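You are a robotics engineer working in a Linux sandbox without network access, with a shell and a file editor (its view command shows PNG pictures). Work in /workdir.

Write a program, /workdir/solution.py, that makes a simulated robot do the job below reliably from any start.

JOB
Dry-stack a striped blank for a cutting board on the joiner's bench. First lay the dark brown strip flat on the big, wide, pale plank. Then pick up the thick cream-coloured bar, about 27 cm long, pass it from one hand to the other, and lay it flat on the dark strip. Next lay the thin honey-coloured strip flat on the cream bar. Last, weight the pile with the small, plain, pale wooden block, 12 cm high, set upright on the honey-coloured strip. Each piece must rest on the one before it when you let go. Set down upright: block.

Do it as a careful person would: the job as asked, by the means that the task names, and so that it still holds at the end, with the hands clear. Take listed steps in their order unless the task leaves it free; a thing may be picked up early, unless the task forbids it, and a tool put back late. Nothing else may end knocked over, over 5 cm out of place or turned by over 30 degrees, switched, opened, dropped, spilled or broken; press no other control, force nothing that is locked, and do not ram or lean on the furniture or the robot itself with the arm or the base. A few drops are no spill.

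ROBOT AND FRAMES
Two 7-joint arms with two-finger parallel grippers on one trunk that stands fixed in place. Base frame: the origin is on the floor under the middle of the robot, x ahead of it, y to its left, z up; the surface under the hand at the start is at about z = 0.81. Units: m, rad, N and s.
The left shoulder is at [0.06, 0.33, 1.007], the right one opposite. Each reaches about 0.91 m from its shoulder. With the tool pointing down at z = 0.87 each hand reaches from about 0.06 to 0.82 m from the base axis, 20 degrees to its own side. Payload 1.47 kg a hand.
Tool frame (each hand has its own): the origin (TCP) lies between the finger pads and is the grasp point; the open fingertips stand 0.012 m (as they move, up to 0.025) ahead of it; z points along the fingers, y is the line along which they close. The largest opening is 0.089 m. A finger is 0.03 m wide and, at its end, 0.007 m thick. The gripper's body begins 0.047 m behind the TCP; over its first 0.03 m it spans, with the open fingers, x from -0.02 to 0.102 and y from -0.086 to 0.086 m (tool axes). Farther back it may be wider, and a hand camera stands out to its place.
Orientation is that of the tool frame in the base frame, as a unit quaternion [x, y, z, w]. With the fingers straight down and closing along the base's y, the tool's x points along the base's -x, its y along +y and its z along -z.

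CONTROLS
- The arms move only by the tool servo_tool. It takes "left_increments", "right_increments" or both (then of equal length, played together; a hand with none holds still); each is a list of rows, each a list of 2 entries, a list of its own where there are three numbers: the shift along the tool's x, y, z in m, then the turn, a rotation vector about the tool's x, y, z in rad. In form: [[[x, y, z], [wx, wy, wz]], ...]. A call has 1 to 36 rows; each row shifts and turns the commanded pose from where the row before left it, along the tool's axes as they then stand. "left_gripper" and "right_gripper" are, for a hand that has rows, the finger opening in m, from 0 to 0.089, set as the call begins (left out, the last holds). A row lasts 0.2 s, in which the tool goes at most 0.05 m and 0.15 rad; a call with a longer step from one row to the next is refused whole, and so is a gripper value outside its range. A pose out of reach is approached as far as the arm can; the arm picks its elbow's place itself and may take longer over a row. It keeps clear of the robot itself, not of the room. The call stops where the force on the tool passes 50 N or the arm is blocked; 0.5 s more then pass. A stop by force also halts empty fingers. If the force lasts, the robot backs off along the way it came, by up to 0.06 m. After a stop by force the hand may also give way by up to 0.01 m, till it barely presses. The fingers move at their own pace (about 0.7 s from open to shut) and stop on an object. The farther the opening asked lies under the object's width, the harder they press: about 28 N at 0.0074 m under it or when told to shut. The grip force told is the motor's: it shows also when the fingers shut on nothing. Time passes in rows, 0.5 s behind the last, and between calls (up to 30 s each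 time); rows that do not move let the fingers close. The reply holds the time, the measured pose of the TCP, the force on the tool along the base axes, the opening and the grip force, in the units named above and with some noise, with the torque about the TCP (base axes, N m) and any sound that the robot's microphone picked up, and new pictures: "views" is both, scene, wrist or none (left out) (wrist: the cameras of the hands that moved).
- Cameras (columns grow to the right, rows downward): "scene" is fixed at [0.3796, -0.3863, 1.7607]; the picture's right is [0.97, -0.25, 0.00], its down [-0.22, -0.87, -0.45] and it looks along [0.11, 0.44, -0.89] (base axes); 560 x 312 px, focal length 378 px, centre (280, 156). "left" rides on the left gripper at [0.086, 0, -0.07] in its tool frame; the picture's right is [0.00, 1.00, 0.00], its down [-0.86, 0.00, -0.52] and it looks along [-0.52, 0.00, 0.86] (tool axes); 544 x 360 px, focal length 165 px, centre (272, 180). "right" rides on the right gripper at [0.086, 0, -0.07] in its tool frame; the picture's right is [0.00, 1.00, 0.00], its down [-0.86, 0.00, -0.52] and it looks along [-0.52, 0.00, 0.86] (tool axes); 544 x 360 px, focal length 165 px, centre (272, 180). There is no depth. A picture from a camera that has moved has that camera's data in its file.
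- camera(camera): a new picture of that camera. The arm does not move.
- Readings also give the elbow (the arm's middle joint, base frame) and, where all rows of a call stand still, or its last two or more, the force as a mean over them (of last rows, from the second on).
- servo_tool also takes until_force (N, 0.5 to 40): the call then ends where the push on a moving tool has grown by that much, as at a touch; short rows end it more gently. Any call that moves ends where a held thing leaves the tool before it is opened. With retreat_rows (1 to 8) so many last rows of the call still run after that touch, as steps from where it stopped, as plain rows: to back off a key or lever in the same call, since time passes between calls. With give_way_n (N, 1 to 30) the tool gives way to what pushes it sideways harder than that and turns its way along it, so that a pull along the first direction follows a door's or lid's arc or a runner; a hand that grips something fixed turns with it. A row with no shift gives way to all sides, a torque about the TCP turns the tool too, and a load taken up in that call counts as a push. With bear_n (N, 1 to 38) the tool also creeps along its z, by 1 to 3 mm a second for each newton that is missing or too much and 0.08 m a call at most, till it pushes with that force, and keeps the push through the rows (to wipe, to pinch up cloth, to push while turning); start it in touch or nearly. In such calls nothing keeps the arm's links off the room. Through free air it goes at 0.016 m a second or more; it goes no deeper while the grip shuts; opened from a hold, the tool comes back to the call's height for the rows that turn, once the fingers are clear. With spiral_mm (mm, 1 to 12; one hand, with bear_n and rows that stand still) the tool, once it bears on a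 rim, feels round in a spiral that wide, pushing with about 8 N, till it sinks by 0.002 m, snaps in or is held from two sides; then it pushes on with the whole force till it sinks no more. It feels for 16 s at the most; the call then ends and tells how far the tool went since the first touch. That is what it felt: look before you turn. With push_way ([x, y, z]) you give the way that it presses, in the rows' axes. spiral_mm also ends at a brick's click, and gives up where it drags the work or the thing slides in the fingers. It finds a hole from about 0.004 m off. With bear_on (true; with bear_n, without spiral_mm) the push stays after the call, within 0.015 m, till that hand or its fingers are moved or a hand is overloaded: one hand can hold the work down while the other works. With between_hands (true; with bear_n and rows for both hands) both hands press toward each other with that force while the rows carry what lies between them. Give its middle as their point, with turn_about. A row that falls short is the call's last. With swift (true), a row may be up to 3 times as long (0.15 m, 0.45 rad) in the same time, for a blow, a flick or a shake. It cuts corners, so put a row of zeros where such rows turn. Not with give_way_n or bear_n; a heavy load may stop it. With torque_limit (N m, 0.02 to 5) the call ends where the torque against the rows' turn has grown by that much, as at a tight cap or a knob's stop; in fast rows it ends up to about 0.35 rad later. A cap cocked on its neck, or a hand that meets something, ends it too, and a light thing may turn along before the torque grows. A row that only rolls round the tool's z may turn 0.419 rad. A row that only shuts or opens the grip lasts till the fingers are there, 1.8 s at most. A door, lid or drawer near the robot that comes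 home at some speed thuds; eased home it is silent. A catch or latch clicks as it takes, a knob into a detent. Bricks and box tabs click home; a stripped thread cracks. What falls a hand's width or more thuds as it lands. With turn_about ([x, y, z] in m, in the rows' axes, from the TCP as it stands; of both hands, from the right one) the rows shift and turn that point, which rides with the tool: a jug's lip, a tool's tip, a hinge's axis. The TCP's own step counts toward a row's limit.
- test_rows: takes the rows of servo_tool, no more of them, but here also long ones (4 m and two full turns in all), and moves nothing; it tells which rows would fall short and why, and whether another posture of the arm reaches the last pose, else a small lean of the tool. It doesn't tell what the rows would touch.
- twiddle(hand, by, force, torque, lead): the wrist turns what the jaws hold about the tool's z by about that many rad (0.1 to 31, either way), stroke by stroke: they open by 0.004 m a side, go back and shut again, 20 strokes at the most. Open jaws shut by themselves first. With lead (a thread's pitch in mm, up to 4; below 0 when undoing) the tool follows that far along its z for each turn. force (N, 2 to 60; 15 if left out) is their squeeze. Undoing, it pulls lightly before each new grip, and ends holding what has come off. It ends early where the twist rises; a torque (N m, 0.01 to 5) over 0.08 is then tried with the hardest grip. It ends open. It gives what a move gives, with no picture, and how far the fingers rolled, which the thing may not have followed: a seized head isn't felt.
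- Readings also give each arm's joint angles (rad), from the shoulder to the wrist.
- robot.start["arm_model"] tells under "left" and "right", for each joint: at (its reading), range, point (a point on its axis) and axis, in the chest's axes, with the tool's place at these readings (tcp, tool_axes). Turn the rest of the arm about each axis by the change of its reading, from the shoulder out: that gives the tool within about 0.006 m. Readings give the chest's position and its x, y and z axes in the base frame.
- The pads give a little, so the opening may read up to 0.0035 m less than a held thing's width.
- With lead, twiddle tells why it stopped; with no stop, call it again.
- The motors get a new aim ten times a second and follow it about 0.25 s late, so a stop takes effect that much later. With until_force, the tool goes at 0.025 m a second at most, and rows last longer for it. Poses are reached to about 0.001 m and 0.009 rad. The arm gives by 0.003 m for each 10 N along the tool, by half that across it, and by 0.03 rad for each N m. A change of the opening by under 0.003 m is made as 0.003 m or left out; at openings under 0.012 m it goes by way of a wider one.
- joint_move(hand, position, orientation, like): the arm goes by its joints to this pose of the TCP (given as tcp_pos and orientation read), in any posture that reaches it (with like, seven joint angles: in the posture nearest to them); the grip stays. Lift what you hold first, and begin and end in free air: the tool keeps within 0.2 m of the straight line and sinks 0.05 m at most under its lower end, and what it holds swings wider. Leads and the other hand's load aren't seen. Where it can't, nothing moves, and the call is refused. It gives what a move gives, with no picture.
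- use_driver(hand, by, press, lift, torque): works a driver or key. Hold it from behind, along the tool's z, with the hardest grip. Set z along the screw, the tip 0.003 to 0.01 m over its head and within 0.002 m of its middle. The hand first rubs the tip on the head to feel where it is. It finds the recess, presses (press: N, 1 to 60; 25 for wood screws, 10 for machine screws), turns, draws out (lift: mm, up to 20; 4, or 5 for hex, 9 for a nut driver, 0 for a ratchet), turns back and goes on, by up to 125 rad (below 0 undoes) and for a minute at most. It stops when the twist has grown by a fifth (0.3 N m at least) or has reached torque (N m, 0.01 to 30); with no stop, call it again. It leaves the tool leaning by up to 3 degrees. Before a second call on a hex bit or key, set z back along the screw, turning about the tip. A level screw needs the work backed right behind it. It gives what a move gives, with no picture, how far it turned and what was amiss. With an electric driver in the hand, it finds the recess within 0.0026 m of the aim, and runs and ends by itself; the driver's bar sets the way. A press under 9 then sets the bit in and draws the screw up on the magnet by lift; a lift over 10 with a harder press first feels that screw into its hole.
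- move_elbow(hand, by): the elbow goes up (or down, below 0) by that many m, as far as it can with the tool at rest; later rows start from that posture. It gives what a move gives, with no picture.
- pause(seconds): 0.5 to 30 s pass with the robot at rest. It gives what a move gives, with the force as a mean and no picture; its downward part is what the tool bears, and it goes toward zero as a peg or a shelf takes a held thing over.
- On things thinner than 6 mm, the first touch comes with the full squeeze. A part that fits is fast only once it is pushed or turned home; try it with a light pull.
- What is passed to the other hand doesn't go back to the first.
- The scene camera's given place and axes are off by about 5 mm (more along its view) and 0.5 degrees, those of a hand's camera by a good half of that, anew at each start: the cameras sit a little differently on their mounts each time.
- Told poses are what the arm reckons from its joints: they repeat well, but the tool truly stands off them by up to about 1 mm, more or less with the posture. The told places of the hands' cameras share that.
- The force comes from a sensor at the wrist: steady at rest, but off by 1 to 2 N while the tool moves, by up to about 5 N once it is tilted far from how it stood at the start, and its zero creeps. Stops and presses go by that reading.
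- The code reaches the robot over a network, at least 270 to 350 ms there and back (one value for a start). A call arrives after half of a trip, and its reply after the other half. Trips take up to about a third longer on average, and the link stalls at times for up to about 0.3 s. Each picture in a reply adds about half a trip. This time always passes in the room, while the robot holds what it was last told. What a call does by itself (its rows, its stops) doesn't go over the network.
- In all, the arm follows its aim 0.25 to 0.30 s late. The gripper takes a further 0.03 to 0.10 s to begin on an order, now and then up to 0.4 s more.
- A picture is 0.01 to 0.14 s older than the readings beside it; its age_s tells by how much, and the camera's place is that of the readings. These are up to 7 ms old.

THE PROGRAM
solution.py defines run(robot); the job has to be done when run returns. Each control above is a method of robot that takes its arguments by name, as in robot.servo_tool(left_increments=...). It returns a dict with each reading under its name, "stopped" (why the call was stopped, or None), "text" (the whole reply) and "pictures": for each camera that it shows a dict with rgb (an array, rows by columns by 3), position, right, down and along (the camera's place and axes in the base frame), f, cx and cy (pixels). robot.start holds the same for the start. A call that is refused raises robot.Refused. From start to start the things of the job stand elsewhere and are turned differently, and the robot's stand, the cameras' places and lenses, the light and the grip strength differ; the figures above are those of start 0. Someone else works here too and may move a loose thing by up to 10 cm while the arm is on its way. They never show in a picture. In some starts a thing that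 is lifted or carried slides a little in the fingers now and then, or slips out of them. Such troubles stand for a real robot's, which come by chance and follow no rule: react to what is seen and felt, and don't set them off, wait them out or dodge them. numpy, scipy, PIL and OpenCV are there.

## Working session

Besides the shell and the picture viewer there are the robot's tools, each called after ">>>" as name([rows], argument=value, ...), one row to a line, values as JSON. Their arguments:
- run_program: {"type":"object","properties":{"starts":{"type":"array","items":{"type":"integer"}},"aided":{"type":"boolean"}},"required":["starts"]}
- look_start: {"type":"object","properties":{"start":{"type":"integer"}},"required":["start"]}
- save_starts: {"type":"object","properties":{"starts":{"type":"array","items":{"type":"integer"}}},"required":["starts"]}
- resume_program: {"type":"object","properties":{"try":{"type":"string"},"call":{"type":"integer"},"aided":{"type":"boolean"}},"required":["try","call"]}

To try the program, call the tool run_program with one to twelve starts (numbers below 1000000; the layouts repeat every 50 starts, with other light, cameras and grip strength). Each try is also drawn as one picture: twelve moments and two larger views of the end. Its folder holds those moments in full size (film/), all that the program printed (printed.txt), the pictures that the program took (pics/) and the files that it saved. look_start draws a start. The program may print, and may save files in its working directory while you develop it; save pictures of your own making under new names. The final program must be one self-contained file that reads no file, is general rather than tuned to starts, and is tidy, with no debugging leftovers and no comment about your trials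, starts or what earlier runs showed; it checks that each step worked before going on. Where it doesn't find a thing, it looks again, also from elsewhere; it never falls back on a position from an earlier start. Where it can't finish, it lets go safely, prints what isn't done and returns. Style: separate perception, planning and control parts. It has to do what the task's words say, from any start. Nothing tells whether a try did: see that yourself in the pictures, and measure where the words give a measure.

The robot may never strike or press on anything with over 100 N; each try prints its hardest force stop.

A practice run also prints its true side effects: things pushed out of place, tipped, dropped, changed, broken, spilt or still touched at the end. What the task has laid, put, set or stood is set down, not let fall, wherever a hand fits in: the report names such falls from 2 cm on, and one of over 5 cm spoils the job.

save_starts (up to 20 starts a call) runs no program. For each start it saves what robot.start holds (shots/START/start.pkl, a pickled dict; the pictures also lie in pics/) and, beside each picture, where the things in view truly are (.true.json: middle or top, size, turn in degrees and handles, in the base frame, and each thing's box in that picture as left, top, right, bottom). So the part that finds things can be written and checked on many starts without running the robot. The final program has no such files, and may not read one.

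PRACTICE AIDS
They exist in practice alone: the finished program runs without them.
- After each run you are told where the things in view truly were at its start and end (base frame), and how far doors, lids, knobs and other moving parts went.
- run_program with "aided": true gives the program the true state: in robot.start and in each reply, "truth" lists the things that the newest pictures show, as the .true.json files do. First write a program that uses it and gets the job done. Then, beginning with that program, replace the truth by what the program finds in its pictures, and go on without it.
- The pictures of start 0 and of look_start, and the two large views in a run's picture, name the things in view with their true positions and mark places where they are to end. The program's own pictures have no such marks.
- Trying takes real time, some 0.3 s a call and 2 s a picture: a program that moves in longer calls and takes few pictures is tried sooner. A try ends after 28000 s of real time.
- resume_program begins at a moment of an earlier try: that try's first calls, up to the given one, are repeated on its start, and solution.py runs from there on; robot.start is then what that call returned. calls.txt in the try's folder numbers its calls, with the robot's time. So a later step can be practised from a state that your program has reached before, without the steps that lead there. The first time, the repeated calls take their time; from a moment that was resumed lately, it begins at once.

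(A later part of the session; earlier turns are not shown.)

```bash
cd /workdir && cat build.sh && wc -l src/* && cat src/00_head.py src/10_geometry.py
```

```text
#!/bin/sh
cd /workdir; cat src/*.py > solution.py
[ "$1" = final ] || cat dev_tail.py >> solution.py
[ "$1" = fault ] && cat dev_fault.py >> solution.py
python3 -c "import ast;ast.parse(open('solution.py').read())" && wc -l solution.py
   54 src/00_head.py
  258 src/10_geometry.py
  345 src/20_perception.py
  186 src/25_scene.py
  352 src/30_planning.py
  102 src/40_control.py
  342 src/50_job.py
 1639 total
"""Dry-stack a cutting-board blank: dark strip, cream bar, honey strip, block.

The file has five parts:
  geometry    poses, boxes and the shape of the arms
  perception  finds the pieces and the clutter in the pictures of the hand cameras
  planning    chooses grasps and paths by simulating the arms
  control     drives the robot
  job         the steps in their order, each checked before the next
"""
from contextlib import suppress
from copy import copy
from dataclasses import dataclass, replace
from functools import cache
from itertools import product

import cv2
import numpy as np
from scipy import fft, ndimage, optimize
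from scipy.spatial.transform import Rotation

HANDS = ("left", "right")
SIDE = {"left": 1.0, "right": -1.0}
OTHER = {"left": "right", "right": "left"}
UP = np.array([0.0, 0.0, 1.0])
WIDE_OPEN = 0.089

BENCH_Z = 0.81
BENCH_AREA = ((0.14, 1.00), (-0.62, 0.80))      # x and y range that is searched and mapped
NEAREST_BENCH_FRONT = 0.24                      # x of the bench's front edge, till it has been measured
BENCH_DEPTH = 0.61                              # from the front edge to the wall
RACK_SETBACK, RACK_Z = 0.335, 1.16              # the timber rack overhangs all beyond this, above this height


@dataclass(frozen=True)
class Piece:
    """A wooden cuboid. `tint` is its colour against the plank's: log brightness, redness, saturation."""
    name: str
    size: tuple
    tint: tuple
    tint_spread: tuple


PLANK = Piece("plank", (0.66, 0.20, 0.020), (0.0, 0.0, 0.0), (0.45, 0.04, 0.03))
WALNUT = Piece("dark strip", (0.28, 0.05, 0.014), (-0.75, 0.149, 0.015), (0.45, 0.05, 0.06))
BAR = Piece("cream bar", (0.27, 0.06, 0.022), (0.0, 0.0, 0.0), (0.55, 0.04, 0.03))
OAK = Piece("honey strip", (0.24, 0.05, 0.014), (-0.37, -0.06, 0.127), (0.55, 0.05, 0.04))
BLOCK = Piece("block", (0.07, 0.04, 0.120), (-0.20, 0.052, 0.025), (0.90, 0.05, 0.04))
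PILE = (PLANK, WALNUT, BAR, OAK, BLOCK)         # from the bottom up; the last size of each ends vertical


class Trouble(Exception):
    """A step went wrong in a way that a fresh look and another try may mend."""


# ======================================================================================
# Geometry. Poses are 4 x 4 matrices; most functions also take stacks of them.
# ======================================================================================

def pose_of(position=(0.0, 0.0, 0.0), rotation=np.eye(3)):
    position, rotation = np.asarray(position, float), np.asarray(rotation, float)
    pose = np.zeros(np.broadcast_shapes(position.shape[:-1], rotation.shape[:-2]) + (4, 4))
    pose[..., :3, :3], pose[..., :3, 3], pose[..., 3, 3] = rotation, position, 1.0
    return pose


def transposed(matrix):
    return np.swapaxes(matrix, -1, -2)


def inverse(pose):
    rotation = transposed(pose[..., :3, :3])
    return pose_of(-(rotation @ pose[..., :3, 3:])[..., 0], rotation)


def transform(pose, points):
    return points @ transposed(pose[..., :3, :3]) + pose[..., None, :3, 3]


def turn(vector):
    """Rotation matrices of rotation vectors."""
    vector = np.asarray(vector, float)
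    return Rotation.from_rotvec(vector.reshape(-1, 3)).as_matrix().reshape(vector.shape[:-1] + (3, 3))


def turn_vector(rotation):
    """Rotation vectors of rotation matrices."""
    return Rotation.from_matrix(rotation.reshape(-1, 3, 3)).as_rotvec().reshape(rotation.shape[:-1])


def yaw_turn(angle):
    return turn(np.multiply.outer(angle, UP))


def shifted(pose, shift):
    return pose_of(pose[..., :3, 3] + shift, pose[..., :3, :3])


def twisted(pose, twist):
    """The pose shifted and turned about its own origin, both in the base frame's axes."""
    return pose_of(pose[:3, 3] + twist[..., :3], turn(twist[..., 3:]) @ pose[:3, :3])


def unit(vectors):
    return vectors / np.maximum(np.linalg.norm(vectors, axis=-1, keepdims=True), 1e-9)


def swing_between(first, last):
    """Rotation vectors of the shortest turns that take unit vectors onto others."""
    normal = np.cross(first, last)
    angle = np.arctan2(np.linalg.norm(normal, axis=-1), np.sum(first * last, axis=-1))
    return unit(normal) * angle[..., None]


def backed(pose, distance):
    """A tool pose drawn back along its fingers."""
    return shifted(pose, -np.asarray(distance) * pose[..., :3, 2])


def tool_rotation(heading, lean, spin):
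    """Fingers leaning from straight down towards `heading`; spin 0 has the camera under them (degrees)."""
    heading, lean, spin = np.radians([heading, lean, spin])
    return yaw_turn(heading) @ turn([0.0, np.pi - lean, 0.0]) @ yaw_turn(-spin)


@dataclass(frozen=True, eq=False)
class Box:
    """A piece at a pose."""
    piece: Piece
    pose: np.ndarray

    @property
    def centre(self):
        return self.pose[:3, 3]

    @property
    def axes(self):
        return self.pose[:3, :3]

    @property
    def half(self):
        return np.array(self.piece.size) / 2

    @property
    def vertical(self):
        """Index of the axis that is nearest to the vertical."""
        return int(np.argmax(np.abs(self.axes[2])))

    @property
    def long_way(self):
        """The longer of the two level axes."""
        return self.axes[:, np.argmax(self.half * (np.arange(3) != self.vertical))]

    @property
    def tilt(self):
        """Angle from the attitude that the piece has in the pile."""
        return np.arccos(min(1.0, abs(self.axes[2, 2])))

    @property
    def bottom(self):
        return self.centre[2] - np.abs(self.axes[2]) @ self.half

    @property
    def top(self):
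        return self.centre[2] + np.abs(self.axes[2]) @ self.half

    @property
    def level_axes(self):
        """The axes as they would stand with the box lying evenly on its lowest face."""
        upward = self.axes[:, self.vertical] * np.sign(self.axes[2, self.vertical])
        return turn(swing_between(upward, UP)) @ self.axes

    @property
    def corners(self):
        return transform(self.pose, self.half * list(product((-1, 1), repeat=3)))

    def at(self, pose):
        return replace(self, pose=pose)

    def named_like(self, other):
        """The same box, with its axes given the senses that are nearest to another's."""
        senses = np.array([(1, 1, 1), (1, -1, -1), (-1, 1, -1), (-1, -1, 1)])
        return self.at(pose_of(self.centre, self.axes * senses[np.argmax(senses @ np.diag(self.axes.T @ other.axes))]))

    def distance(self, points):
        """Signed distance of points from the surface."""
        beyond = np.abs(np.tensordot(self.axes, points - self.centre, (0, -1))).T - self.half
        x, y, z = beyond.T
        outside = np.sqrt(np.maximum(x, 0.0) ** 2 + np.maximum(y, 0.0) ** 2 + np.maximum(z, 0.0) ** 2)
        return outside + np.minimum(np.maximum(np.maximum(x, y), z), 0.0)

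    def hides(self, eye, points):
        """Whether the box lies between `eye` and each point."""
        origin, way = (eye - self.centre) @ self.axes, (points - eye) @ self.axes
        way = np.where(np.abs(way) < 1e-9, 1e-9, way)
        near, far = (-self.half - origin) / way, (self.half - origin) / way
        enters, leaves = np.minimum(near, far).max(axis=-1), np.maximum(near, far).min(axis=-1)
        return (enters < leaves) & (leaves > 0.0) & (enters < 0.99)

    def edge_points(self, spacing, margin=0.0):
        """Points on the twelve edges in the box's frame, and the index of the axis each edge follows."""
        points, follows = [], []
        for axis in range(3):
            reach = self.half[axis] - margin
            steps = np.linspace(-reach, reach, max(2, int(2 * reach / spacing) + 1))
            for signs in product((-1, 1), repeat=2):
                edge = np.tile(np.insert(signs, axis, 0) * self.half, (len(steps), 1))
                edge[:, axis] = steps
                points.append(edge)
                follows += [axis] * len(steps)
        return np.concatenate(points), np.array(follows)


def gap_between(first, second):
    """How far a box has moved: the mean way from each of its corners to the nearest of the other's."""
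    return np.linalg.norm(first.corners[:, None] - second.corners, axis=2).min(axis=1).mean()


def finger_advance(opening):
    """How far the linkage has carried the fingers forward from where they stand when wide open."""
    sideways = 0.0355 - (WIDE_OPEN - np.asarray(opening)) / 2
    return np.sqrt(0.055 ** 2 - sideways ** 2) - 0.042


def fingertip_depth(opening):
    return 0.012 + finger_advance(opening)


@cache
def hand_spheres(opening):
    """The hand as rows of x, y, z, radius in the tool frame."""
    gap, ahead = opening / 2, finger_advance(opening)
    blades = [(edge * (0.015 - radius), gap + radius, z + ahead, radius) for edge in (-1, 0, 1)
              for z, radius in ((0.0084, 0.0036), (-0.001, 0.0062), (-0.016, 0.008))]
    links = [(0.0, gap + 0.014, ahead - 0.036, 0.015), (0.0, gap + 0.027, ahead - 0.052, 0.016),
             (0.0, 0.045, -0.078, 0.026), (0.0, 0.018, -0.070, 0.023), (0.0, 0.025, -0.110, 0.036)]
    middle = [(0.086, 0.0, -0.072, 0.024), (0.055, 0.0, -0.110, 0.020), (0.0, 0.0, -0.145, 0.041),
              (-0.048, 0.0, -0.120, 0.027), (-0.048, 0.0, -0.160, 0.027), (0.0, 0.0, -0.195, 0.043),
              (0.0, 0.0, -0.257, 0.050)]
    mirror = np.array([1, -1, 1, 1])
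    return np.concatenate([blades, blades * mirror, links, links * mirror, middle])


class Arm:
    """Kinematics and bulk of one arm, for whole stacks of joint vectors."""

    # Link, then x, y, z from the shoulder with all joints of the left arm at zero, then radius.
    BULK = np.array([
        (2, 0.052, 0.000, 0.293, 0.060), (3, 0.052, -0.050, 0.293, 0.052), (3, -0.025, -0.020, 0.340, 0.057),
        (3, -0.025, 0.000, 0.410, 0.050), (3, -0.025, 0.000, 0.470, 0.048), (4, -0.025, 0.025, 0.510, 0.045),
        (4, -0.025, 0.055, 0.555, 0.038), (4, -0.025, 0.060, 0.595, 0.038), (4, -0.025, 0.050, 0.635, 0.044),
        (5, -0.025, -0.020, 0.635, 0.048), (5, -0.065, -0.010, 0.650, 0.050)])

    def __init__(self, hand, start):
        model = start["arm_model"][hand]
        chest = pose_of(start["chest position"], np.transpose(start["chest axes"]))
        self.points = transform(chest, np.array(model["point"], float))
        self.axes = unit(np.array(model["axis"], float) @ chest[:3, :3].T)
        self.tool = chest @ pose_of(model["tcp"], Rotation.from_matrix(np.transpose(model["tool_axes"])).as_matrix())
        self.at, self.limits = np.array(model["at"]), np.array(model["range"])
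        self.shoulder = self.points[0]
        self.bulk_links = self.BULK[:, 0].astype(int)
        at_zero = self.shoulder + self.BULK[:, 1:4] * (1.0, SIDE[hand], 1.0)
        self.bulk = transform(inverse(self.links(np.zeros(7))[self.bulk_links]), at_zero[:, None])
        self.column = [(*self.shoulder[:2], self.shoulder[2] + z, 0.075) for z in (-0.18, -0.09, 0.0)]

    def links(self, joints):
        """How each link has moved from where the model has it."""
        turns = turn((joints - self.at)[..., None] * self.axes)
        links = pose_of(self.points - (turns @ self.points[..., None])[..., 0], turns)
        for k in range(1, 7):
            links[..., k, :, :] = links[..., k - 1, :, :] @ links[..., k, :, :]
        return links

    def tool_pose(self, joints):
        return self.links(joints)[..., 6, :, :] @ self.tool

    def spheres(self, joints):
        """Rows of x, y, z, radius from the elbow to the wrist."""
        centres = transform(self.links(joints)[..., self.bulk_links, :, :], self.bulk)[..., 0, :]
        return np.concatenate([centres, np.broadcast_to(self.BULK[:, 4:], centres.shape[:-1] + (1,))], axis=-1)

    def strain(self, joints, miss):
        """Cost of standing near a joint's end, stretched out, with the wrist bent backwards, or off the goal."""
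        play = np.minimum(joints - self.limits[:, 0], self.limits[:, 1] - joints).min(axis=1)
        return (1.5 * np.maximum(1 - play / 0.25, 0.0) ** 2 + 8 * np.maximum(0.85 - joints[:, 3], 0.0)
                + 1.5 * np.clip(0.4 - joints[:, 5], 0.0, 0.6) + 2000 * np.maximum(miss - 0.002, 0.0))

    def follow(self, joints, targets):
        """Joints after a small step to the target poses with least joint motion, and the miss in metres."""
        free = np.ones(joints.shape)
        for _ in range(3):
            links = self.links(joints)
            tool = links[:, 6] @ self.tool
            spin = targets[:, :3, :3] @ transposed(tool[:, :3, :3])
            error = np.concatenate([targets[:, :3, 3] - tool[:, :3, 3],
                                    (spin - transposed(spin))[:, (2, 0, 1), (1, 2, 0)] / 2], axis=1)
            axes = (links[..., :3, :3] @ self.axes[..., None])[..., 0]
            levers = tool[:, None, :3, 3] - transform(links, self.points[:, None])[:, :, 0]
            columns = np.concatenate([np.cross(axes, levers), axes], axis=2) * free[..., None]
            step = columns @ np.linalg.solve(transposed(columns) @ columns + 2e-5 * np.eye(6), error[..., None])
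            wanted = joints + np.clip(step[..., 0], -0.5, 0.5)
            joints = np.clip(wanted, *self.limits.T)
            free *= joints == wanted
        return joints, np.linalg.norm(error * (1, 1, 1, 0.2, 0.2, 0.2), axis=1)


def placed_spheres(pose, spheres):
    """Rows of x, y, z, radius carried from a pose's frame into the base frame."""
    centres = transform(pose, spheres[..., :3])
    return np.concatenate([centres, np.broadcast_to(spheres[..., 3:], centres.shape[:-1] + (1,))], axis=-1)
```

```bash
cd /workdir && cat src/20_perception.py
```

```text
# ======================================================================================
# Perception. Pieces are found by the outline and tint of their top face, then fitted by all
# their edges. The same fit corrects the camera mounts. Clutter comes from stereo.
# ======================================================================================

CHANNEL_WEIGHTS = np.float32([1.0, 2.5, 2.5])
TINT_AXES = np.float32([[1, 0, 0], [0, 1, -1], [0.09, 0.5, 0.5]])              # shade deepens every colour a little
ON_A_SURFACE = np.eye(6)[[0, 1, 5]] * np.array([[0.02], [0.02], [0.2]])       # twists, scaled to their spread
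ANYHOW = np.diag([0.02, 0.02, 0.02, 0.2, 0.2, 0.2])
ATTITUDES = turn(np.pi / 2 * np.array([[0, -1, 0], [1, 0, 0], [0, 0, 0]]))    # with the first, second, third size up
WIDE_REACHES = (0.012, 0.010, 0.008, 0.007)                                   # of the first steps of a rough fit
MOUNT_SPREAD = np.array([0.003, 0.003, 0.005, 0.006, 0.006, 0.006])


def lookup(image, pixels):
    """Bilinear samples of an image at an array of (column, row)."""
    flat = np.clip(pixels, -10, 1e4).astype(np.float32).reshape(-1, 2)
    padded = np.pad(flat, ((0, 256 - len(flat) % 256), (0, 0))).reshape(-1, 256, 2)
    values = cv2.remap(image, padded, None, cv2.INTER_LINEAR).reshape((-1,) + image.shape[2:])
    return values[:len(flat)].reshape(pixels.shape[:-1] + image.shape[2:])


def edge_tensor(colour):
    """Per pixel the xx, xy, yy of the colour gradient, scaled so that any clear edge peaks near one."""
    dx, dy = (cv2.Sobel(colour * CHANNEL_WEIGHTS, cv2.CV_32F, *order, scale=1 / 8) for order in ((1, 0), (0, 1)))
    tensor = np.dstack([(dx * dx).sum(axis=2), (dx * dy).sum(axis=2), (dy * dy).sum(axis=2)])
    strongest = cv2.dilate(np.sqrt(tensor[..., 0] + tensor[..., 2]), np.ones((5, 5), np.uint8))
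    return tensor / (strongest[..., None] + 0.025) ** 2


def edge_strength(tensor, normals):
    """How strongly an edge runs across each normal, less what runs along it."""
    x, y = normals[..., 0], normals[..., 1]
    across = tensor[..., 0] * x * x + 2 * tensor[..., 1] * x * y + tensor[..., 2] * y * y
    along = tensor[..., 0] + tensor[..., 2] - across
    return np.maximum(np.sqrt(np.maximum(across, 0.0)) - np.sqrt(np.maximum(along, 0.0)), 0.0)


class Camera:
    """What is learnt about one hand camera: how it really sits, and how it shows the plank's colour."""

    def __init__(self):
        self.mount = np.zeros(6)
        self.white = np.zeros(3, np.float32)


class View:
    """One picture, with the robot masked out of it."""

    def __init__(self, camera, picture, tool, opening, other_arm):
        self.camera = camera
        self.told = pose_of(picture["position"], Rotation.from_matrix(
            np.column_stack([picture[axis] for axis in ("right", "down", "along")])).as_matrix())
        self.f, self.middle = picture["f"], np.array([picture["cx"], picture["cy"]]) - 0.5
        logs = np.log(cv2.GaussianBlur(picture["rgb"].astype(np.float32), (0, 0), 0.7) + 4.0)
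        self.colour = np.dstack([logs.mean(axis=2), logs[..., 0] - logs[..., 1], logs[..., 1] - logs[..., 2]])
        self.tints = cv2.GaussianBlur(self.colour @ TINT_AXES.T, (0, 0), 1.0)
        self.edges = edge_tensor(self.colour)
        self.clear = self._without_robot(tool, opening, other_arm)

    @property
    def pose(self):
        return self.told @ twisted(np.eye(4), self.camera.mount)

    @property
    def eye(self):
        return self.pose[:3, 3]

    def rays(self):
        """Per pixel the way it looks in the base frame, one unit deep."""
        rows, columns = np.indices(self.colour.shape[:2])
        local = np.dstack([(np.dstack([columns, rows]) - self.middle) / self.f, np.ones(rows.shape)])
        return local @ self.pose[:3, :3].T

    def project(self, points):
        pose = self.pose
        local = (points - pose[:3, 3]) @ pose[:3, :3]
        depth = np.maximum(local[..., 2], 1e-3)
        return local[..., :2] / depth[..., None] * self.f + self.middle, depth

    def shows(self, points, others=()):
        """Whether each point is in the picture, with neither the robot nor another piece before it."""
        seen = lookup(self.clear, self.project(points)[0]) > 0.99
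        for box in others:
            seen &= ~box.hides(self.eye, points)
        return seen

    def covered_by(self, boxes):
        """Which pixels show one of the boxes or lie just beside it."""
        covered = np.zeros(self.clear.shape, np.uint8)
        for box in boxes:
            pixels, depth = self.project(transform(box.pose, box.edge_points(0.02)[0]))
            if (depth > 0.02).any():
                cv2.fillConvexPoly(covered, cv2.convexHull(np.int32(pixels[depth > 0.02])), 1)
        return cv2.dilate(covered, np.ones((11, 11), np.uint8)) > 0

    def likeness(self, piece, pixels):
        """How well the colour at these pixels fits the piece, from 0 to 1."""
        off = lookup(self.tints, pixels) - self.camera.white - np.float32(piece.tint)
        return np.exp(-0.5 * ((off / np.float32(piece.tint_spread)) ** 2).sum(axis=-1))

    def _without_robot(self, tool, opening, other_arm):
        clear = np.zeros(self.colour.shape[:2], np.uint8)
        clear[2:-2, 2:-2] = 1
        gap, ahead = opening / 2, finger_advance(opening)
        blade = [(gap, 0.012), (gap + 0.007, 0.012), (gap, -0.034), (gap + 0.016, -0.030)]
        link = [(gap, -0.034), (gap + 0.020, -0.026), (gap + 0.040, -0.048), (gap + 0.030, -0.066), (0.012, -0.066)]
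        parts = [[(x, side * y, z + ahead) for x in (-0.016, 0.016) for y, z in outline]
                 for side in (-1, 1) for outline in (blade, link)]
        parts.append(list(product((-0.02, 0.02), (-0.045, 0.045), (-0.044, -0.08))))
        for corners in parts:
            pixels = self.project(transform(tool, np.array(corners)))[0]
            cv2.fillConvexPoly(clear, cv2.convexHull(np.round(pixels).astype(np.int32)), 0)
        ways = unit(self.rays()).astype(np.float32)
        for *centre, radius in other_arm:
            towards = centre - self.eye
            clear[ways @ towards.astype(np.float32) > np.sqrt(max(towards @ towards - radius ** 2, 0.0))] = 0
        return cv2.erode(clear, np.ones((9, 9), np.uint8)).astype(np.float32)


def balance_white(views):
    """Take the palest wide patch on the front of the bench, the plank, as each camera's reference colour."""
    x, y = np.meshgrid(np.arange(0.25, 0.62, 0.005), np.arange(-0.2, 0.6, 0.005))
    points = np.dstack([x, y, np.full(x.shape, BENCH_Z + PLANK.size[2])]).reshape(-1, 3)
    for camera in {view.camera for view in views}:
        colours = np.concatenate([lookup(view.tints, view.project(points[view.shows(points)])[0])
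                                  for view in views if view.camera is camera])
        camera.white = np.median(colours[colours[:, 0] > np.percentile(colours[:, 0], 65)], axis=0)


@dataclass
class Outline:
    """Points on those edges of a box that one view shows, with the edges' normals in the picture."""
    local: np.ndarray
    follows: np.ndarray
    normals: np.ndarray

    @classmethod
    def of(cls, box, view, others):
        local, follows = box.edge_points(0.008, margin=0.003)
        eye = (view.eye - box.centre) @ box.axes
        facing = (np.sign(local) * (eye - local) > 0.002) & (np.arange(3) != follows[:, None])
        points = transform(box.pose, local)
        keep = facing.any(axis=1) & view.shows(points, others)
        points, follows = points[keep], follows[keep]
        along = unit(view.project(points + 0.001 * box.axes.T[follows])[0] - view.project(points)[0])
        return cls(local[keep], follows, along[:, ::-1] * (1, -1))

    def strength(self, view, poses):
        """Edge strength at each point, for one pose of the box or a stack of them."""
        return edge_strength(lookup(view.edges, view.project(transform(poses, self.local))[0]), self.normals)


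def edge_misses(box, view, others, reach):
    """Where the pictured edges lie off the box's: points, pixel gradients, misses in pixels, weights."""
    outline = Outline.of(box, view, others)
    points = transform(box.pose, outline.local)
    pixels, depth = view.project(points)
    radius = np.maximum(reach * view.f / depth, 1.5)[:, None]
    offsets = radius * np.linspace(-1.5, 1.5, 25)
    normals = outline.normals[:, None]
    strength = edge_strength(lookup(view.edges, pixels[:, None] + offsets[..., None] * normals), normals)
    peaks = (strength[:, 1:-1] >= strength[:, :-2]) & (strength[:, 1:-1] >= strength[:, 2:])
    merit = np.pad(peaks, ((0, 0), (1, 1))) * strength * np.exp(-(offsets / radius) ** 2)
    best = merit.argmax(axis=1)[:, None]
    around = strength ** 4 * (np.abs(offsets - np.take_along_axis(offsets, best, 1)) < 1.2) + 1e-12
    misses = (around * offsets).sum(axis=1) / around.sum(axis=1)
    slant = ((pixels - view.middle) * outline.normals).sum(axis=1)
    gradients = np.column_stack([view.f * outline.normals, -slant]) / depth[:, None] @ view.pose[:3, :3].T
    return points, gradients, misses, merit.max(axis=1, initial=0.0) ** 2


def fit_edges(boxes, views, freedom, others=(), reaches=(0.006, 0.004, 0.003, 0.002, 0.002), cameras=()):
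    """Move the boxes by the twists in `freedom`, and the mounts of `cameras`, till their edges fit."""
    size = len(freedom)
    shared = len(boxes) * size
    values = np.concatenate([np.zeros(shared), *(camera.mount / MOUNT_SPREAD for camera in cameras)])
    fitted = list(boxes)
    for reach in reaches:
        normal, pull = np.eye(len(values)), -values
        for (k, box), view in product(enumerate(fitted), views):
            around = [*others, *fitted[:k], *fitted[k + 1:]]
            points, gradients, misses, weights = edge_misses(box, view, around, reach)
            rows = np.zeros((len(points), len(values)))
            rows[:, k * size:(k + 1) * size] = np.hstack(
                [gradients, np.cross(points - box.centre, gradients)]) @ freedom.T
            if view.camera in cameras:
                first, axes = shared + 6 * cameras.index(view.camera), view.pose[:3, :3]
                rows[:, first:first + 6] = -np.hstack(
                    [gradients @ axes, np.cross(points - view.eye, gradients) @ axes]) * MOUNT_SPREAD
            normal += 0.5 * (rows.T * weights) @ rows
            pull = pull + 0.5 * (rows.T * weights) @ misses
        values = values + np.linalg.solve(normal, pull)
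        fitted = [box.at(twisted(box.pose, values[k * size:(k + 1) * size] @ freedom)) for k, box in enumerate(boxes)]
        for camera, mount in zip(cameras, values[shared:].reshape(-1, 6)):
            camera.mount = mount * MOUNT_SPREAD
    return fitted


@dataclass(frozen=True)
class Evidence:
    """How well pictures bear out a box: mean edge strength, fit of tint, share of its top rim in view."""
    edges: float
    tint: float
    seen: float

    @property
    def score(self):
        return self.edges * min(1.0, 0.3 + self.tint) * min(1.0, 0.5 + self.seen)

    @property
    def convincing(self):
        return self.score > 0.17

    def beats(self, other):
        return self.score > 1.2 * other.score


def weigh(box, views, others=()):
    rim, _ = box.edge_points(0.01)
    rim = rim[rim[:, box.vertical] * np.sign(box.axes[2, box.vertical]) > box.half[box.vertical] * 0.99]
    inside = rim * np.where(np.arange(3) == box.vertical, 1.0, 0.6)
    rim, inside = transform(box.pose, rim), transform(box.pose, inside)
    sums, counts, tints, seen = np.zeros(3), np.zeros(3), [], np.zeros(len(rim), bool)
    for view in views:
        outline = Outline.of(box, view, others)
        sums += np.bincount(outline.follows, outline.strength(view, box.pose), 3)
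        counts += np.bincount(outline.follows, minlength=3)
        from_above = unit(view.eye - inside)[:, 2] > 0.1
        tints.append(view.likeness(box.piece, view.project(inside[view.shows(inside, others) & from_above])[0]))
        seen |= view.shows(rim, others)
    tints, shares = np.concatenate(tints), np.sqrt(counts)       # short edges must not be outvoted by long ones
    edges = shares @ (sums / (counts + 1)) / (shares.sum() + 1e-9)
    return Evidence(edges, (tints.sum() + 0.5) / (len(tints) + 1), seen.mean())


def vertical_edges(feet, height, views):
    """For each foot point, how strongly the pictures show an upright edge of this height on it."""
    total, looks = 0.0, 3.0
    for view in views:
        way = unit(view.project(feet + height * UP)[0] - view.project(feet)[0])
        for share in (0.2, 0.45, 0.7, 0.9):
            points = feet + share * height * UP
            seen = view.shows(points)
            total = total + seen * edge_strength(lookup(view.edges, view.project(points)[0]), way[..., ::-1] * (1, -1))
            looks = looks + seen
    return total / looks


def top_face_candidates(piece, attitude, floor, views, area, others, count):
    """The likeliest boxes for a piece that rests in `attitude` at height `floor` within `area`."""
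    step, headings = 0.004, np.radians(np.arange(0.0, 180.0, 3.0))
    length, width, height = np.abs(attitude) @ piece.size
    x, y = np.meshgrid(*(np.arange(low, high, step) for low, high in area))
    points = np.dstack([x, y, np.full(x.shape, floor + height)])
    tensor, tint, looks = np.zeros(x.shape + (3,), np.float32), np.zeros(x.shape, np.float32), 0.0
    for view in views:
        pixels, depth = view.project(points)
        weight = (view.shows(points, others) * np.minimum(1.0, 0.3 / depth)).astype(np.float32)
        tensor += weight[..., None] * edge_tensor(lookup(view.colour, pixels))
        tint += weight * view.likeness(piece, pixels)
        looks = looks + weight
    tensor, tint, seen = tensor / (looks[..., None] + 0.5), tint / (looks + 1e-6), np.float32(looks > 0)
    foot = np.dstack([x, y, np.full(x.shape, floor + 0.006)])
    for box in others:
        taken = box.distance(foot) < 0
        tint[taken], seen[taken] = -2.0, 1.0

    span = int(np.hypot(length, width) / 2 / step) + 5
    shape = [fft.next_fast_len(max(size + span, 2 * span + 1), real=True) for size in seen.shape]

    def spectrum(image):
        return fft.rfft2(np.float32(image), shape)

    def mean_under(mask, image_spectrum):
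        """The mean of an image over the seen part of a symmetric mask, wherever that is laid."""
        kernel = spectrum(mask / mask.sum())
        total, share = (np.roll(fft.irfft2(layer * kernel, shape), (-span, -span), (0, 1))[:len(x), :x.shape[1]]
                        for layer in (image_spectrum, seen_spectrum))
        return total / (share + 0.25)

    seen_spectrum, tint_spectrum, halo = spectrum(seen), spectrum(tint), spectrum(np.maximum(tint, 0.0))
    posts = spectrum(vertical_edges(foot, height, views)) if height > 0.05 else None
    offsets = np.dstack(np.meshgrid(*[np.arange(-span, span + 1) * step] * 2))
    scores = []
    for heading in headings:
        along, across = np.float32(yaw_turn(heading).T[:2, :2])
        past_end, past_side = np.abs(offsets @ along) - length / 2, np.abs(offsets @ across) - width / 2
        past = np.maximum(past_end, past_side)
        sides, ends = (np.maximum(1 - np.abs(edge) / step, 0) * (past < step) for edge in (past_side, past_end))
        score = (mean_under(sides, spectrum(edge_strength(tensor, across)))
                 + 0.6 * mean_under(ends, spectrum(edge_strength(tensor, along))))
        if posts is None:
            score -= 0.3 * mean_under((past > step) & (past < 4 * step), halo)
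        else:
            score += 1.5 * mean_under(sides * ends, posts)
        fill = mean_under(past < -step, tint_spectrum)
        scores.append(score * np.clip(0.3 + 2 * fill, 0.0, 1.0) + 0.6 * fill)
    best, heading = np.max(scores, axis=0), headings[np.argmax(scores, axis=0)]
    peaks = np.flatnonzero(best == ndimage.maximum_filter(best, size=7))
    return [Box(piece, pose_of((x.flat[k], y.flat[k], floor + height / 2), yaw_turn(heading.flat[k]) @ attitude))
            for k in peaks[np.argsort(-best.flat[peaks])[:count]]]


def slide_lengthwise(box, views, others):
    """The long edges don't fix a strip along its length: put it where its end edges show best."""
    shifts = np.arange(-0.03, 0.0301, 0.001)
    poses = shifted(box.pose, shifts[:, None] * box.axes[:, np.argmax(box.half)])
    total = -np.abs(shifts)
    for view in views:
        outline = Outline.of(box, view, others)
        total += outline.strength(view, poses)[:, outline.follows != np.argmax(box.half)].sum(axis=1)
    return box.at(poses[np.argmax(total)])


def refine(box, views, others, freedom=ON_A_SURFACE):
    box, = fit_edges([box], views, freedom, others, reaches=(0.006, 0.004, 0.003))
    if box.vertical != np.argmax(box.half):
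        box = slide_lengthwise(box, views, others)
    return fit_edges([box], views, freedom, others, reaches=(0.003, 0.002, 0.002))[0]


def best_of(boxes, views, others):
    """The box that the pictures bear out best, and its evidence."""
    return max(((box, weigh(box, views, others)) for box in boxes), key=lambda pair: pair[1].score)


def search(piece, views, others, area=BENCH_AREA, attitude=np.eye(3), floor=BENCH_Z, count=5):
    candidates = top_face_candidates(piece, attitude, floor, views, area, others, count)
    return best_of([refine(box, views, others) for box in candidates], views, others)


def find_pieces(views, cameras):
    """Search the bench for all pieces, the plainest first; each one found sharpens the camera mounts."""
    balance_white(views)
    found = []
    for piece in PILE:
        box, evidence = search(piece, views, found)
        reaches = (0.006, 0.005, 0.004, 0.003, 0.002, 0.002)
        found = fit_edges([*found, box], views, ON_A_SURFACE, cameras=cameras,
                          reaches=reaches if found else WIDE_REACHES + reaches)
    found = [refine(box, views, [other for other in found if other is not box]) for box in found]
    return fit_edges(found, views, ON_A_SURFACE, cameras=cameras, reaches=(0.003, 0.002, 0.002))
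```

```bash
cd /workdir && cat src/25_scene.py
```

```text
def settled(box, others):
    """The box as it would come to rest, at its place and heading, on the bench and on the others."""
    order = [axis for axis in range(3) if axis != box.vertical]
    level = box.level_axes
    spans = [np.linspace(-1, 1, int(box.half[axis] / 0.002)) * (box.half[axis] - 0.003) for axis in order]
    under = np.array(list(product(*spans))) @ level.T[order]
    floor = np.full(len(under), BENCH_Z)
    for other in others:
        if other.top < box.bottom + 0.05:
            at_its_height = (box.centre + under) * (1, 1, 0) + other.centre[2] * UP
            floor = np.where(other.distance(at_its_height) < 0, np.maximum(floor, other.top), floor)
    plane = optimize.linprog(UP, A_ub=-(under + UP), b_ub=-floor, bounds=(None, None)).x
    normal = unit(np.append(-plane[:2], 1.0))
    height = plane[2] + box.half[box.vertical] / normal[2]
    return box.at(pose_of((*box.centre[:2], height), turn(swing_between(UP, normal)) @ level))


def relocate(box, views, others, radius=0.13):
    """Find a box again where it was, or pushed some way over the same surface."""
    reach = radius + np.hypot(*np.sort(box.half)[1:])
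    area = [(middle - reach, middle + reach) for middle in box.centre[:2]]
    stayed = refine(box, views, others)
    moved, evidence = search(box.piece, views, others, area, ATTITUDES[box.vertical], box.bottom, count=3)
    if evidence.beats(weigh(stayed, views, others)) and gap_between(moved, box) < radius + 0.02:
        return moved.named_like(box), evidence
    return stayed, weigh(stayed, views, others)


def nudged(box, views, others):
    """A resting box corrected from close by, where its far end is too aslant to tell its place lengthwise."""
    freedom = np.array([[*0.001 * box.long_way, 0, 0, 0], [*0.01 * np.cross(UP, box.long_way), 0, 0, 0],
                        [0, 0, 0, *0.03 * UP]])
    return fit_edges([box], views, freedom, others)[0]


def glimpse(box, views, others):
    """Relocate a box whose ends are hidden or unclear: a shift along its length alone is not believed."""
    found, evidence = relocate(box, views, others)
    in_line = found.at(shifted(found.pose, ((box.centre - found.centre) @ box.long_way) * box.long_way))
    return nudged(box, views, others) if gap_between(in_line, box) < 0.008 else found, evidence


def gripped(box, tool, views, others):
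    """A held box corrected for sliding and tipping between the pads, and its evidence.

    A strip's ends show too poorly from the hand to tell a slide along it, and it lies as safely with one.
    """
    across, lengthwise = tool[:3, 1], box.axes[:, np.argmax(box.half)]
    sideways, play = np.cross(across, lengthwise), 0.01 if box.piece is BLOCK else 0.001
    freedom = np.kron(np.eye(2), [across, lengthwise, sideways]) * [[0.002], [play], [0.01], [0.15], [0.02], [0.02]]
    slides = [0.0, *(0.012 * np.kron([[1], [-1]], [lengthwise, sideways]) if box.piece is BLOCK else [])]
    return best_of([fit_edges([box.at(shifted(box.pose, slide))], views, freedom, others)[0] for slide in slides],
                   views, others)


def has_room(box, others):
    """Whether a box reaches neither into the bench nor into another."""
    points = transform(box.pose, box.edge_points(0.01)[0])
    return box.bottom > BENCH_Z - 0.004 and all(other.distance(points).min() > -0.004 for other in others)


def find_fallen(piece, views, others):
    """Search the whole bench for a piece that may have toppled, or may lie on the others or on the clutter."""
    attitudes = ATTITUDES if piece is BLOCK else ATTITUDES[2:]
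    highest = max(BENCH_Z + 0.04, *(box.top for box in others if box.piece is not BLOCK))
    resting, propped = [], []
    for attitude, floor in product(attitudes, np.arange(BENCH_Z, highest + 0.01, 0.018)):
        for box in top_face_candidates(piece, attitude, floor, views, BENCH_AREA, others, 2):
            propped.append(refine(fit_edges([box], views, ANYHOW, others, WIDE_REACHES)[0], views, others, ANYHOW))
            box, = fit_edges([settled(box, others)], views, ON_A_SURFACE, others, WIDE_REACHES)
            resting.append(settled(refine(settled(box, others), views, others), others))
    resting = best_of(resting, views, others)
    propped = best_of([resting[0], *(box for box in propped if has_room(box, others))], views, others)
    return propped if propped[1].beats(resting[1]) else resting


def find_again(box, views, others):
    """Find a piece after a setback: near its last place if that is beyond doubt, else wherever it shows best."""
    near = relocate(box, views, others)
    if near[1].score > 0.45:
        return near
    anywhere = find_fallen(box.piece, views, others)
    return anywhere if anywhere[1].beats(near[1]) else near


def bench_front(views, boxes):
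    """The x of the bench's front edge, where the dark floor gives way to the lighter top."""
    x, y = np.meshgrid(np.arange(0.18, 0.42, 0.003), np.arange(-0.45, 0.70, 0.01), indexing="ij")
    points = np.dstack([x, y, np.full(x.shape, BENCH_Z)])
    rise, looks = 0.0, 50
    for view in views:
        brightness, seen = lookup(view.tints, view.project(points)[0])[..., 0], view.shows(points, boxes)
        seen = seen[4:] & seen[:-4]
        rise, looks = rise + (seen * (brightness[4:] - brightness[:-4])).sum(axis=1), looks + seen.sum(axis=1)
    rise = rise / looks
    return x[rise.argmax() + 2, 0] if rise.max() > 0.4 else NEAREST_BENCH_FRONT


def smoothed_costs(costs, small_step=0.15, jump=1.5):
    """Semi-global matching: add to each cost that of the best profile leading to it from four sides."""
    total = np.zeros_like(costs)
    for axis in (0, 1):
        lines = np.moveaxis(costs, axis, 0)
        count = lines.shape[1]
        lines = np.concatenate([lines, lines[::-1]], axis=1)
        for k in range(1, len(lines)):
            before = lines[k - 1] - lines[k - 1].min(axis=-1, keepdims=True)
            stepped = cv2.erode(before, np.ones((1, 3), np.uint8)) + small_step
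            lines[k] += np.minimum(np.minimum(before, stepped), jump)
        total += np.moveaxis(lines[:, :count] + lines[::-1, count:], 0, axis)
    return total


def stereo_heights(view, partners):
    """At half resolution, the height of what each pixel shows, and whether that is sure."""
    def halved(source):
        return cv2.resize(np.dstack([source.colour, source.clear]), None, fx=0.5, fy=0.5, interpolation=cv2.INTER_AREA)

    def plane_to_picture(source, height):
        lens = np.column_stack([np.eye(3, 2) * source.f / 2, np.append(source.middle / 2 - 0.25, 1.0)])
        return lens @ source.pose[:3, :3].T @ np.column_stack([np.eye(3, 2), height * UP - source.eye])

    def detail(image, local_share=1.0):
        return cv2.transform(np.abs(image - local_share * cv2.blur(image, (5, 5))), np.float32([[1, 2, 2, 0]]))

    own, theirs = halved(view), [halved(partner) for partner in partners]
    contrast = cv2.blur(detail(own), (5, 5)) + 0.04
    levels, costs = BENCH_Z + np.arange(-0.008, 0.21, 0.008), []
    for level in levels:
        total = looks = np.zeros_like(contrast)
        for partner, image in zip(partners, theirs):
            warp = plane_to_picture(view, level) @ np.linalg.inv(plane_to_picture(partner, level))
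            warped = cv2.warpPerspective(image, warp, own.shape[1::-1])
            shown = warped[..., 3] * own[..., 3] > 0.99
            total, looks = total + shown * np.minimum(detail(warped - own, 0.8) / contrast, 1.0), looks + shown
        costs.append((cv2.blur(total, (3, 3)) + 0.1) / (cv2.blur(looks, (3, 3)) + 0.2))
    costs = smoothed_costs(np.dstack(costs))
    heights = levels[costs.argmin(axis=2)]
    rival = np.where(np.abs(levels - heights[..., None]) > 0.04, costs, np.inf).min(axis=2)
    downward = unit(view.rays()[::2, ::2])[..., 2] < -0.2
    return heights, (rival - costs.min(axis=2) > 0.6) & (own[..., 3] > 0.99) & downward


class Clutter:
    """All that stands on the bench besides the pieces, as a height map with its distance field."""

    STEP = 0.01
    CORNER = np.array([BENCH_AREA[0][0], BENCH_AREA[1][0], BENCH_Z])
    SHAPE = (*(round((high - low) / 0.01) for low, high in BENCH_AREA), 36)

    def __init__(self, heights):
        self.heights = np.broadcast_to(heights, self.SHAPE[:2])
        solid = self.cells()[..., 2] < self.heights[..., None]
        solid[0, 0, 0] = True
        depth = ndimage.distance_transform_edt(solid)
        self.field = self.STEP * np.where(solid, 0.5 - depth, ndimage.distance_transform_edt(~solid) - 0.5)

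    @classmethod
    def cells(cls):
        return cls.CORNER + cls.STEP * (np.moveaxis(np.indices(cls.SHAPE), 0, -1) + 0.5)

    @classmethod
    def seen_in(cls, views, boxes):
        """A cell is filled where the views that put a surface there outvote those that see through it."""
        cells = cls.cells()[:, :, 3:18]
        filled, empty = np.zeros((2, *cells.shape[:3]))
        for view in views:
            partners = [other for other in views if other is not view and other.camera is view.camera
                        and other.pose[:3, 2] @ view.pose[:3, 2] > 0.9]
            if not partners:
                continue
            heights, sure = stereo_heights(view, partners)
            sure &= ~view.covered_by(boxes)[::2, ::2]
            height, voting = np.moveaxis(lookup(np.float32(np.dstack([heights, sure])), view.project(cells)[0] / 2), -1, 0)
            above = np.where(voting > 0.99, cells[..., 2] - height, -1.0)
            empty += above > 0.012
            filled += (above < 0.005) & (above > -0.025)
        lumps, count = ndimage.label((filled >= 2) & (filled >= 0.7 * empty))
        standing = np.bincount(lumps[:, :, :7].ravel(), minlength=count + 1) >= 12
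        return cls((standing[lumps] * (lumps > 0) * (cells[..., 2] + cls.STEP / 2)).max(axis=2))

    def distance(self, points):
        index = np.clip((points - self.CORNER) / self.STEP, 0, np.subtract(self.SHAPE, 1)).astype(int)
        return self.field[index[..., 0], index[..., 1], index[..., 2]]
```

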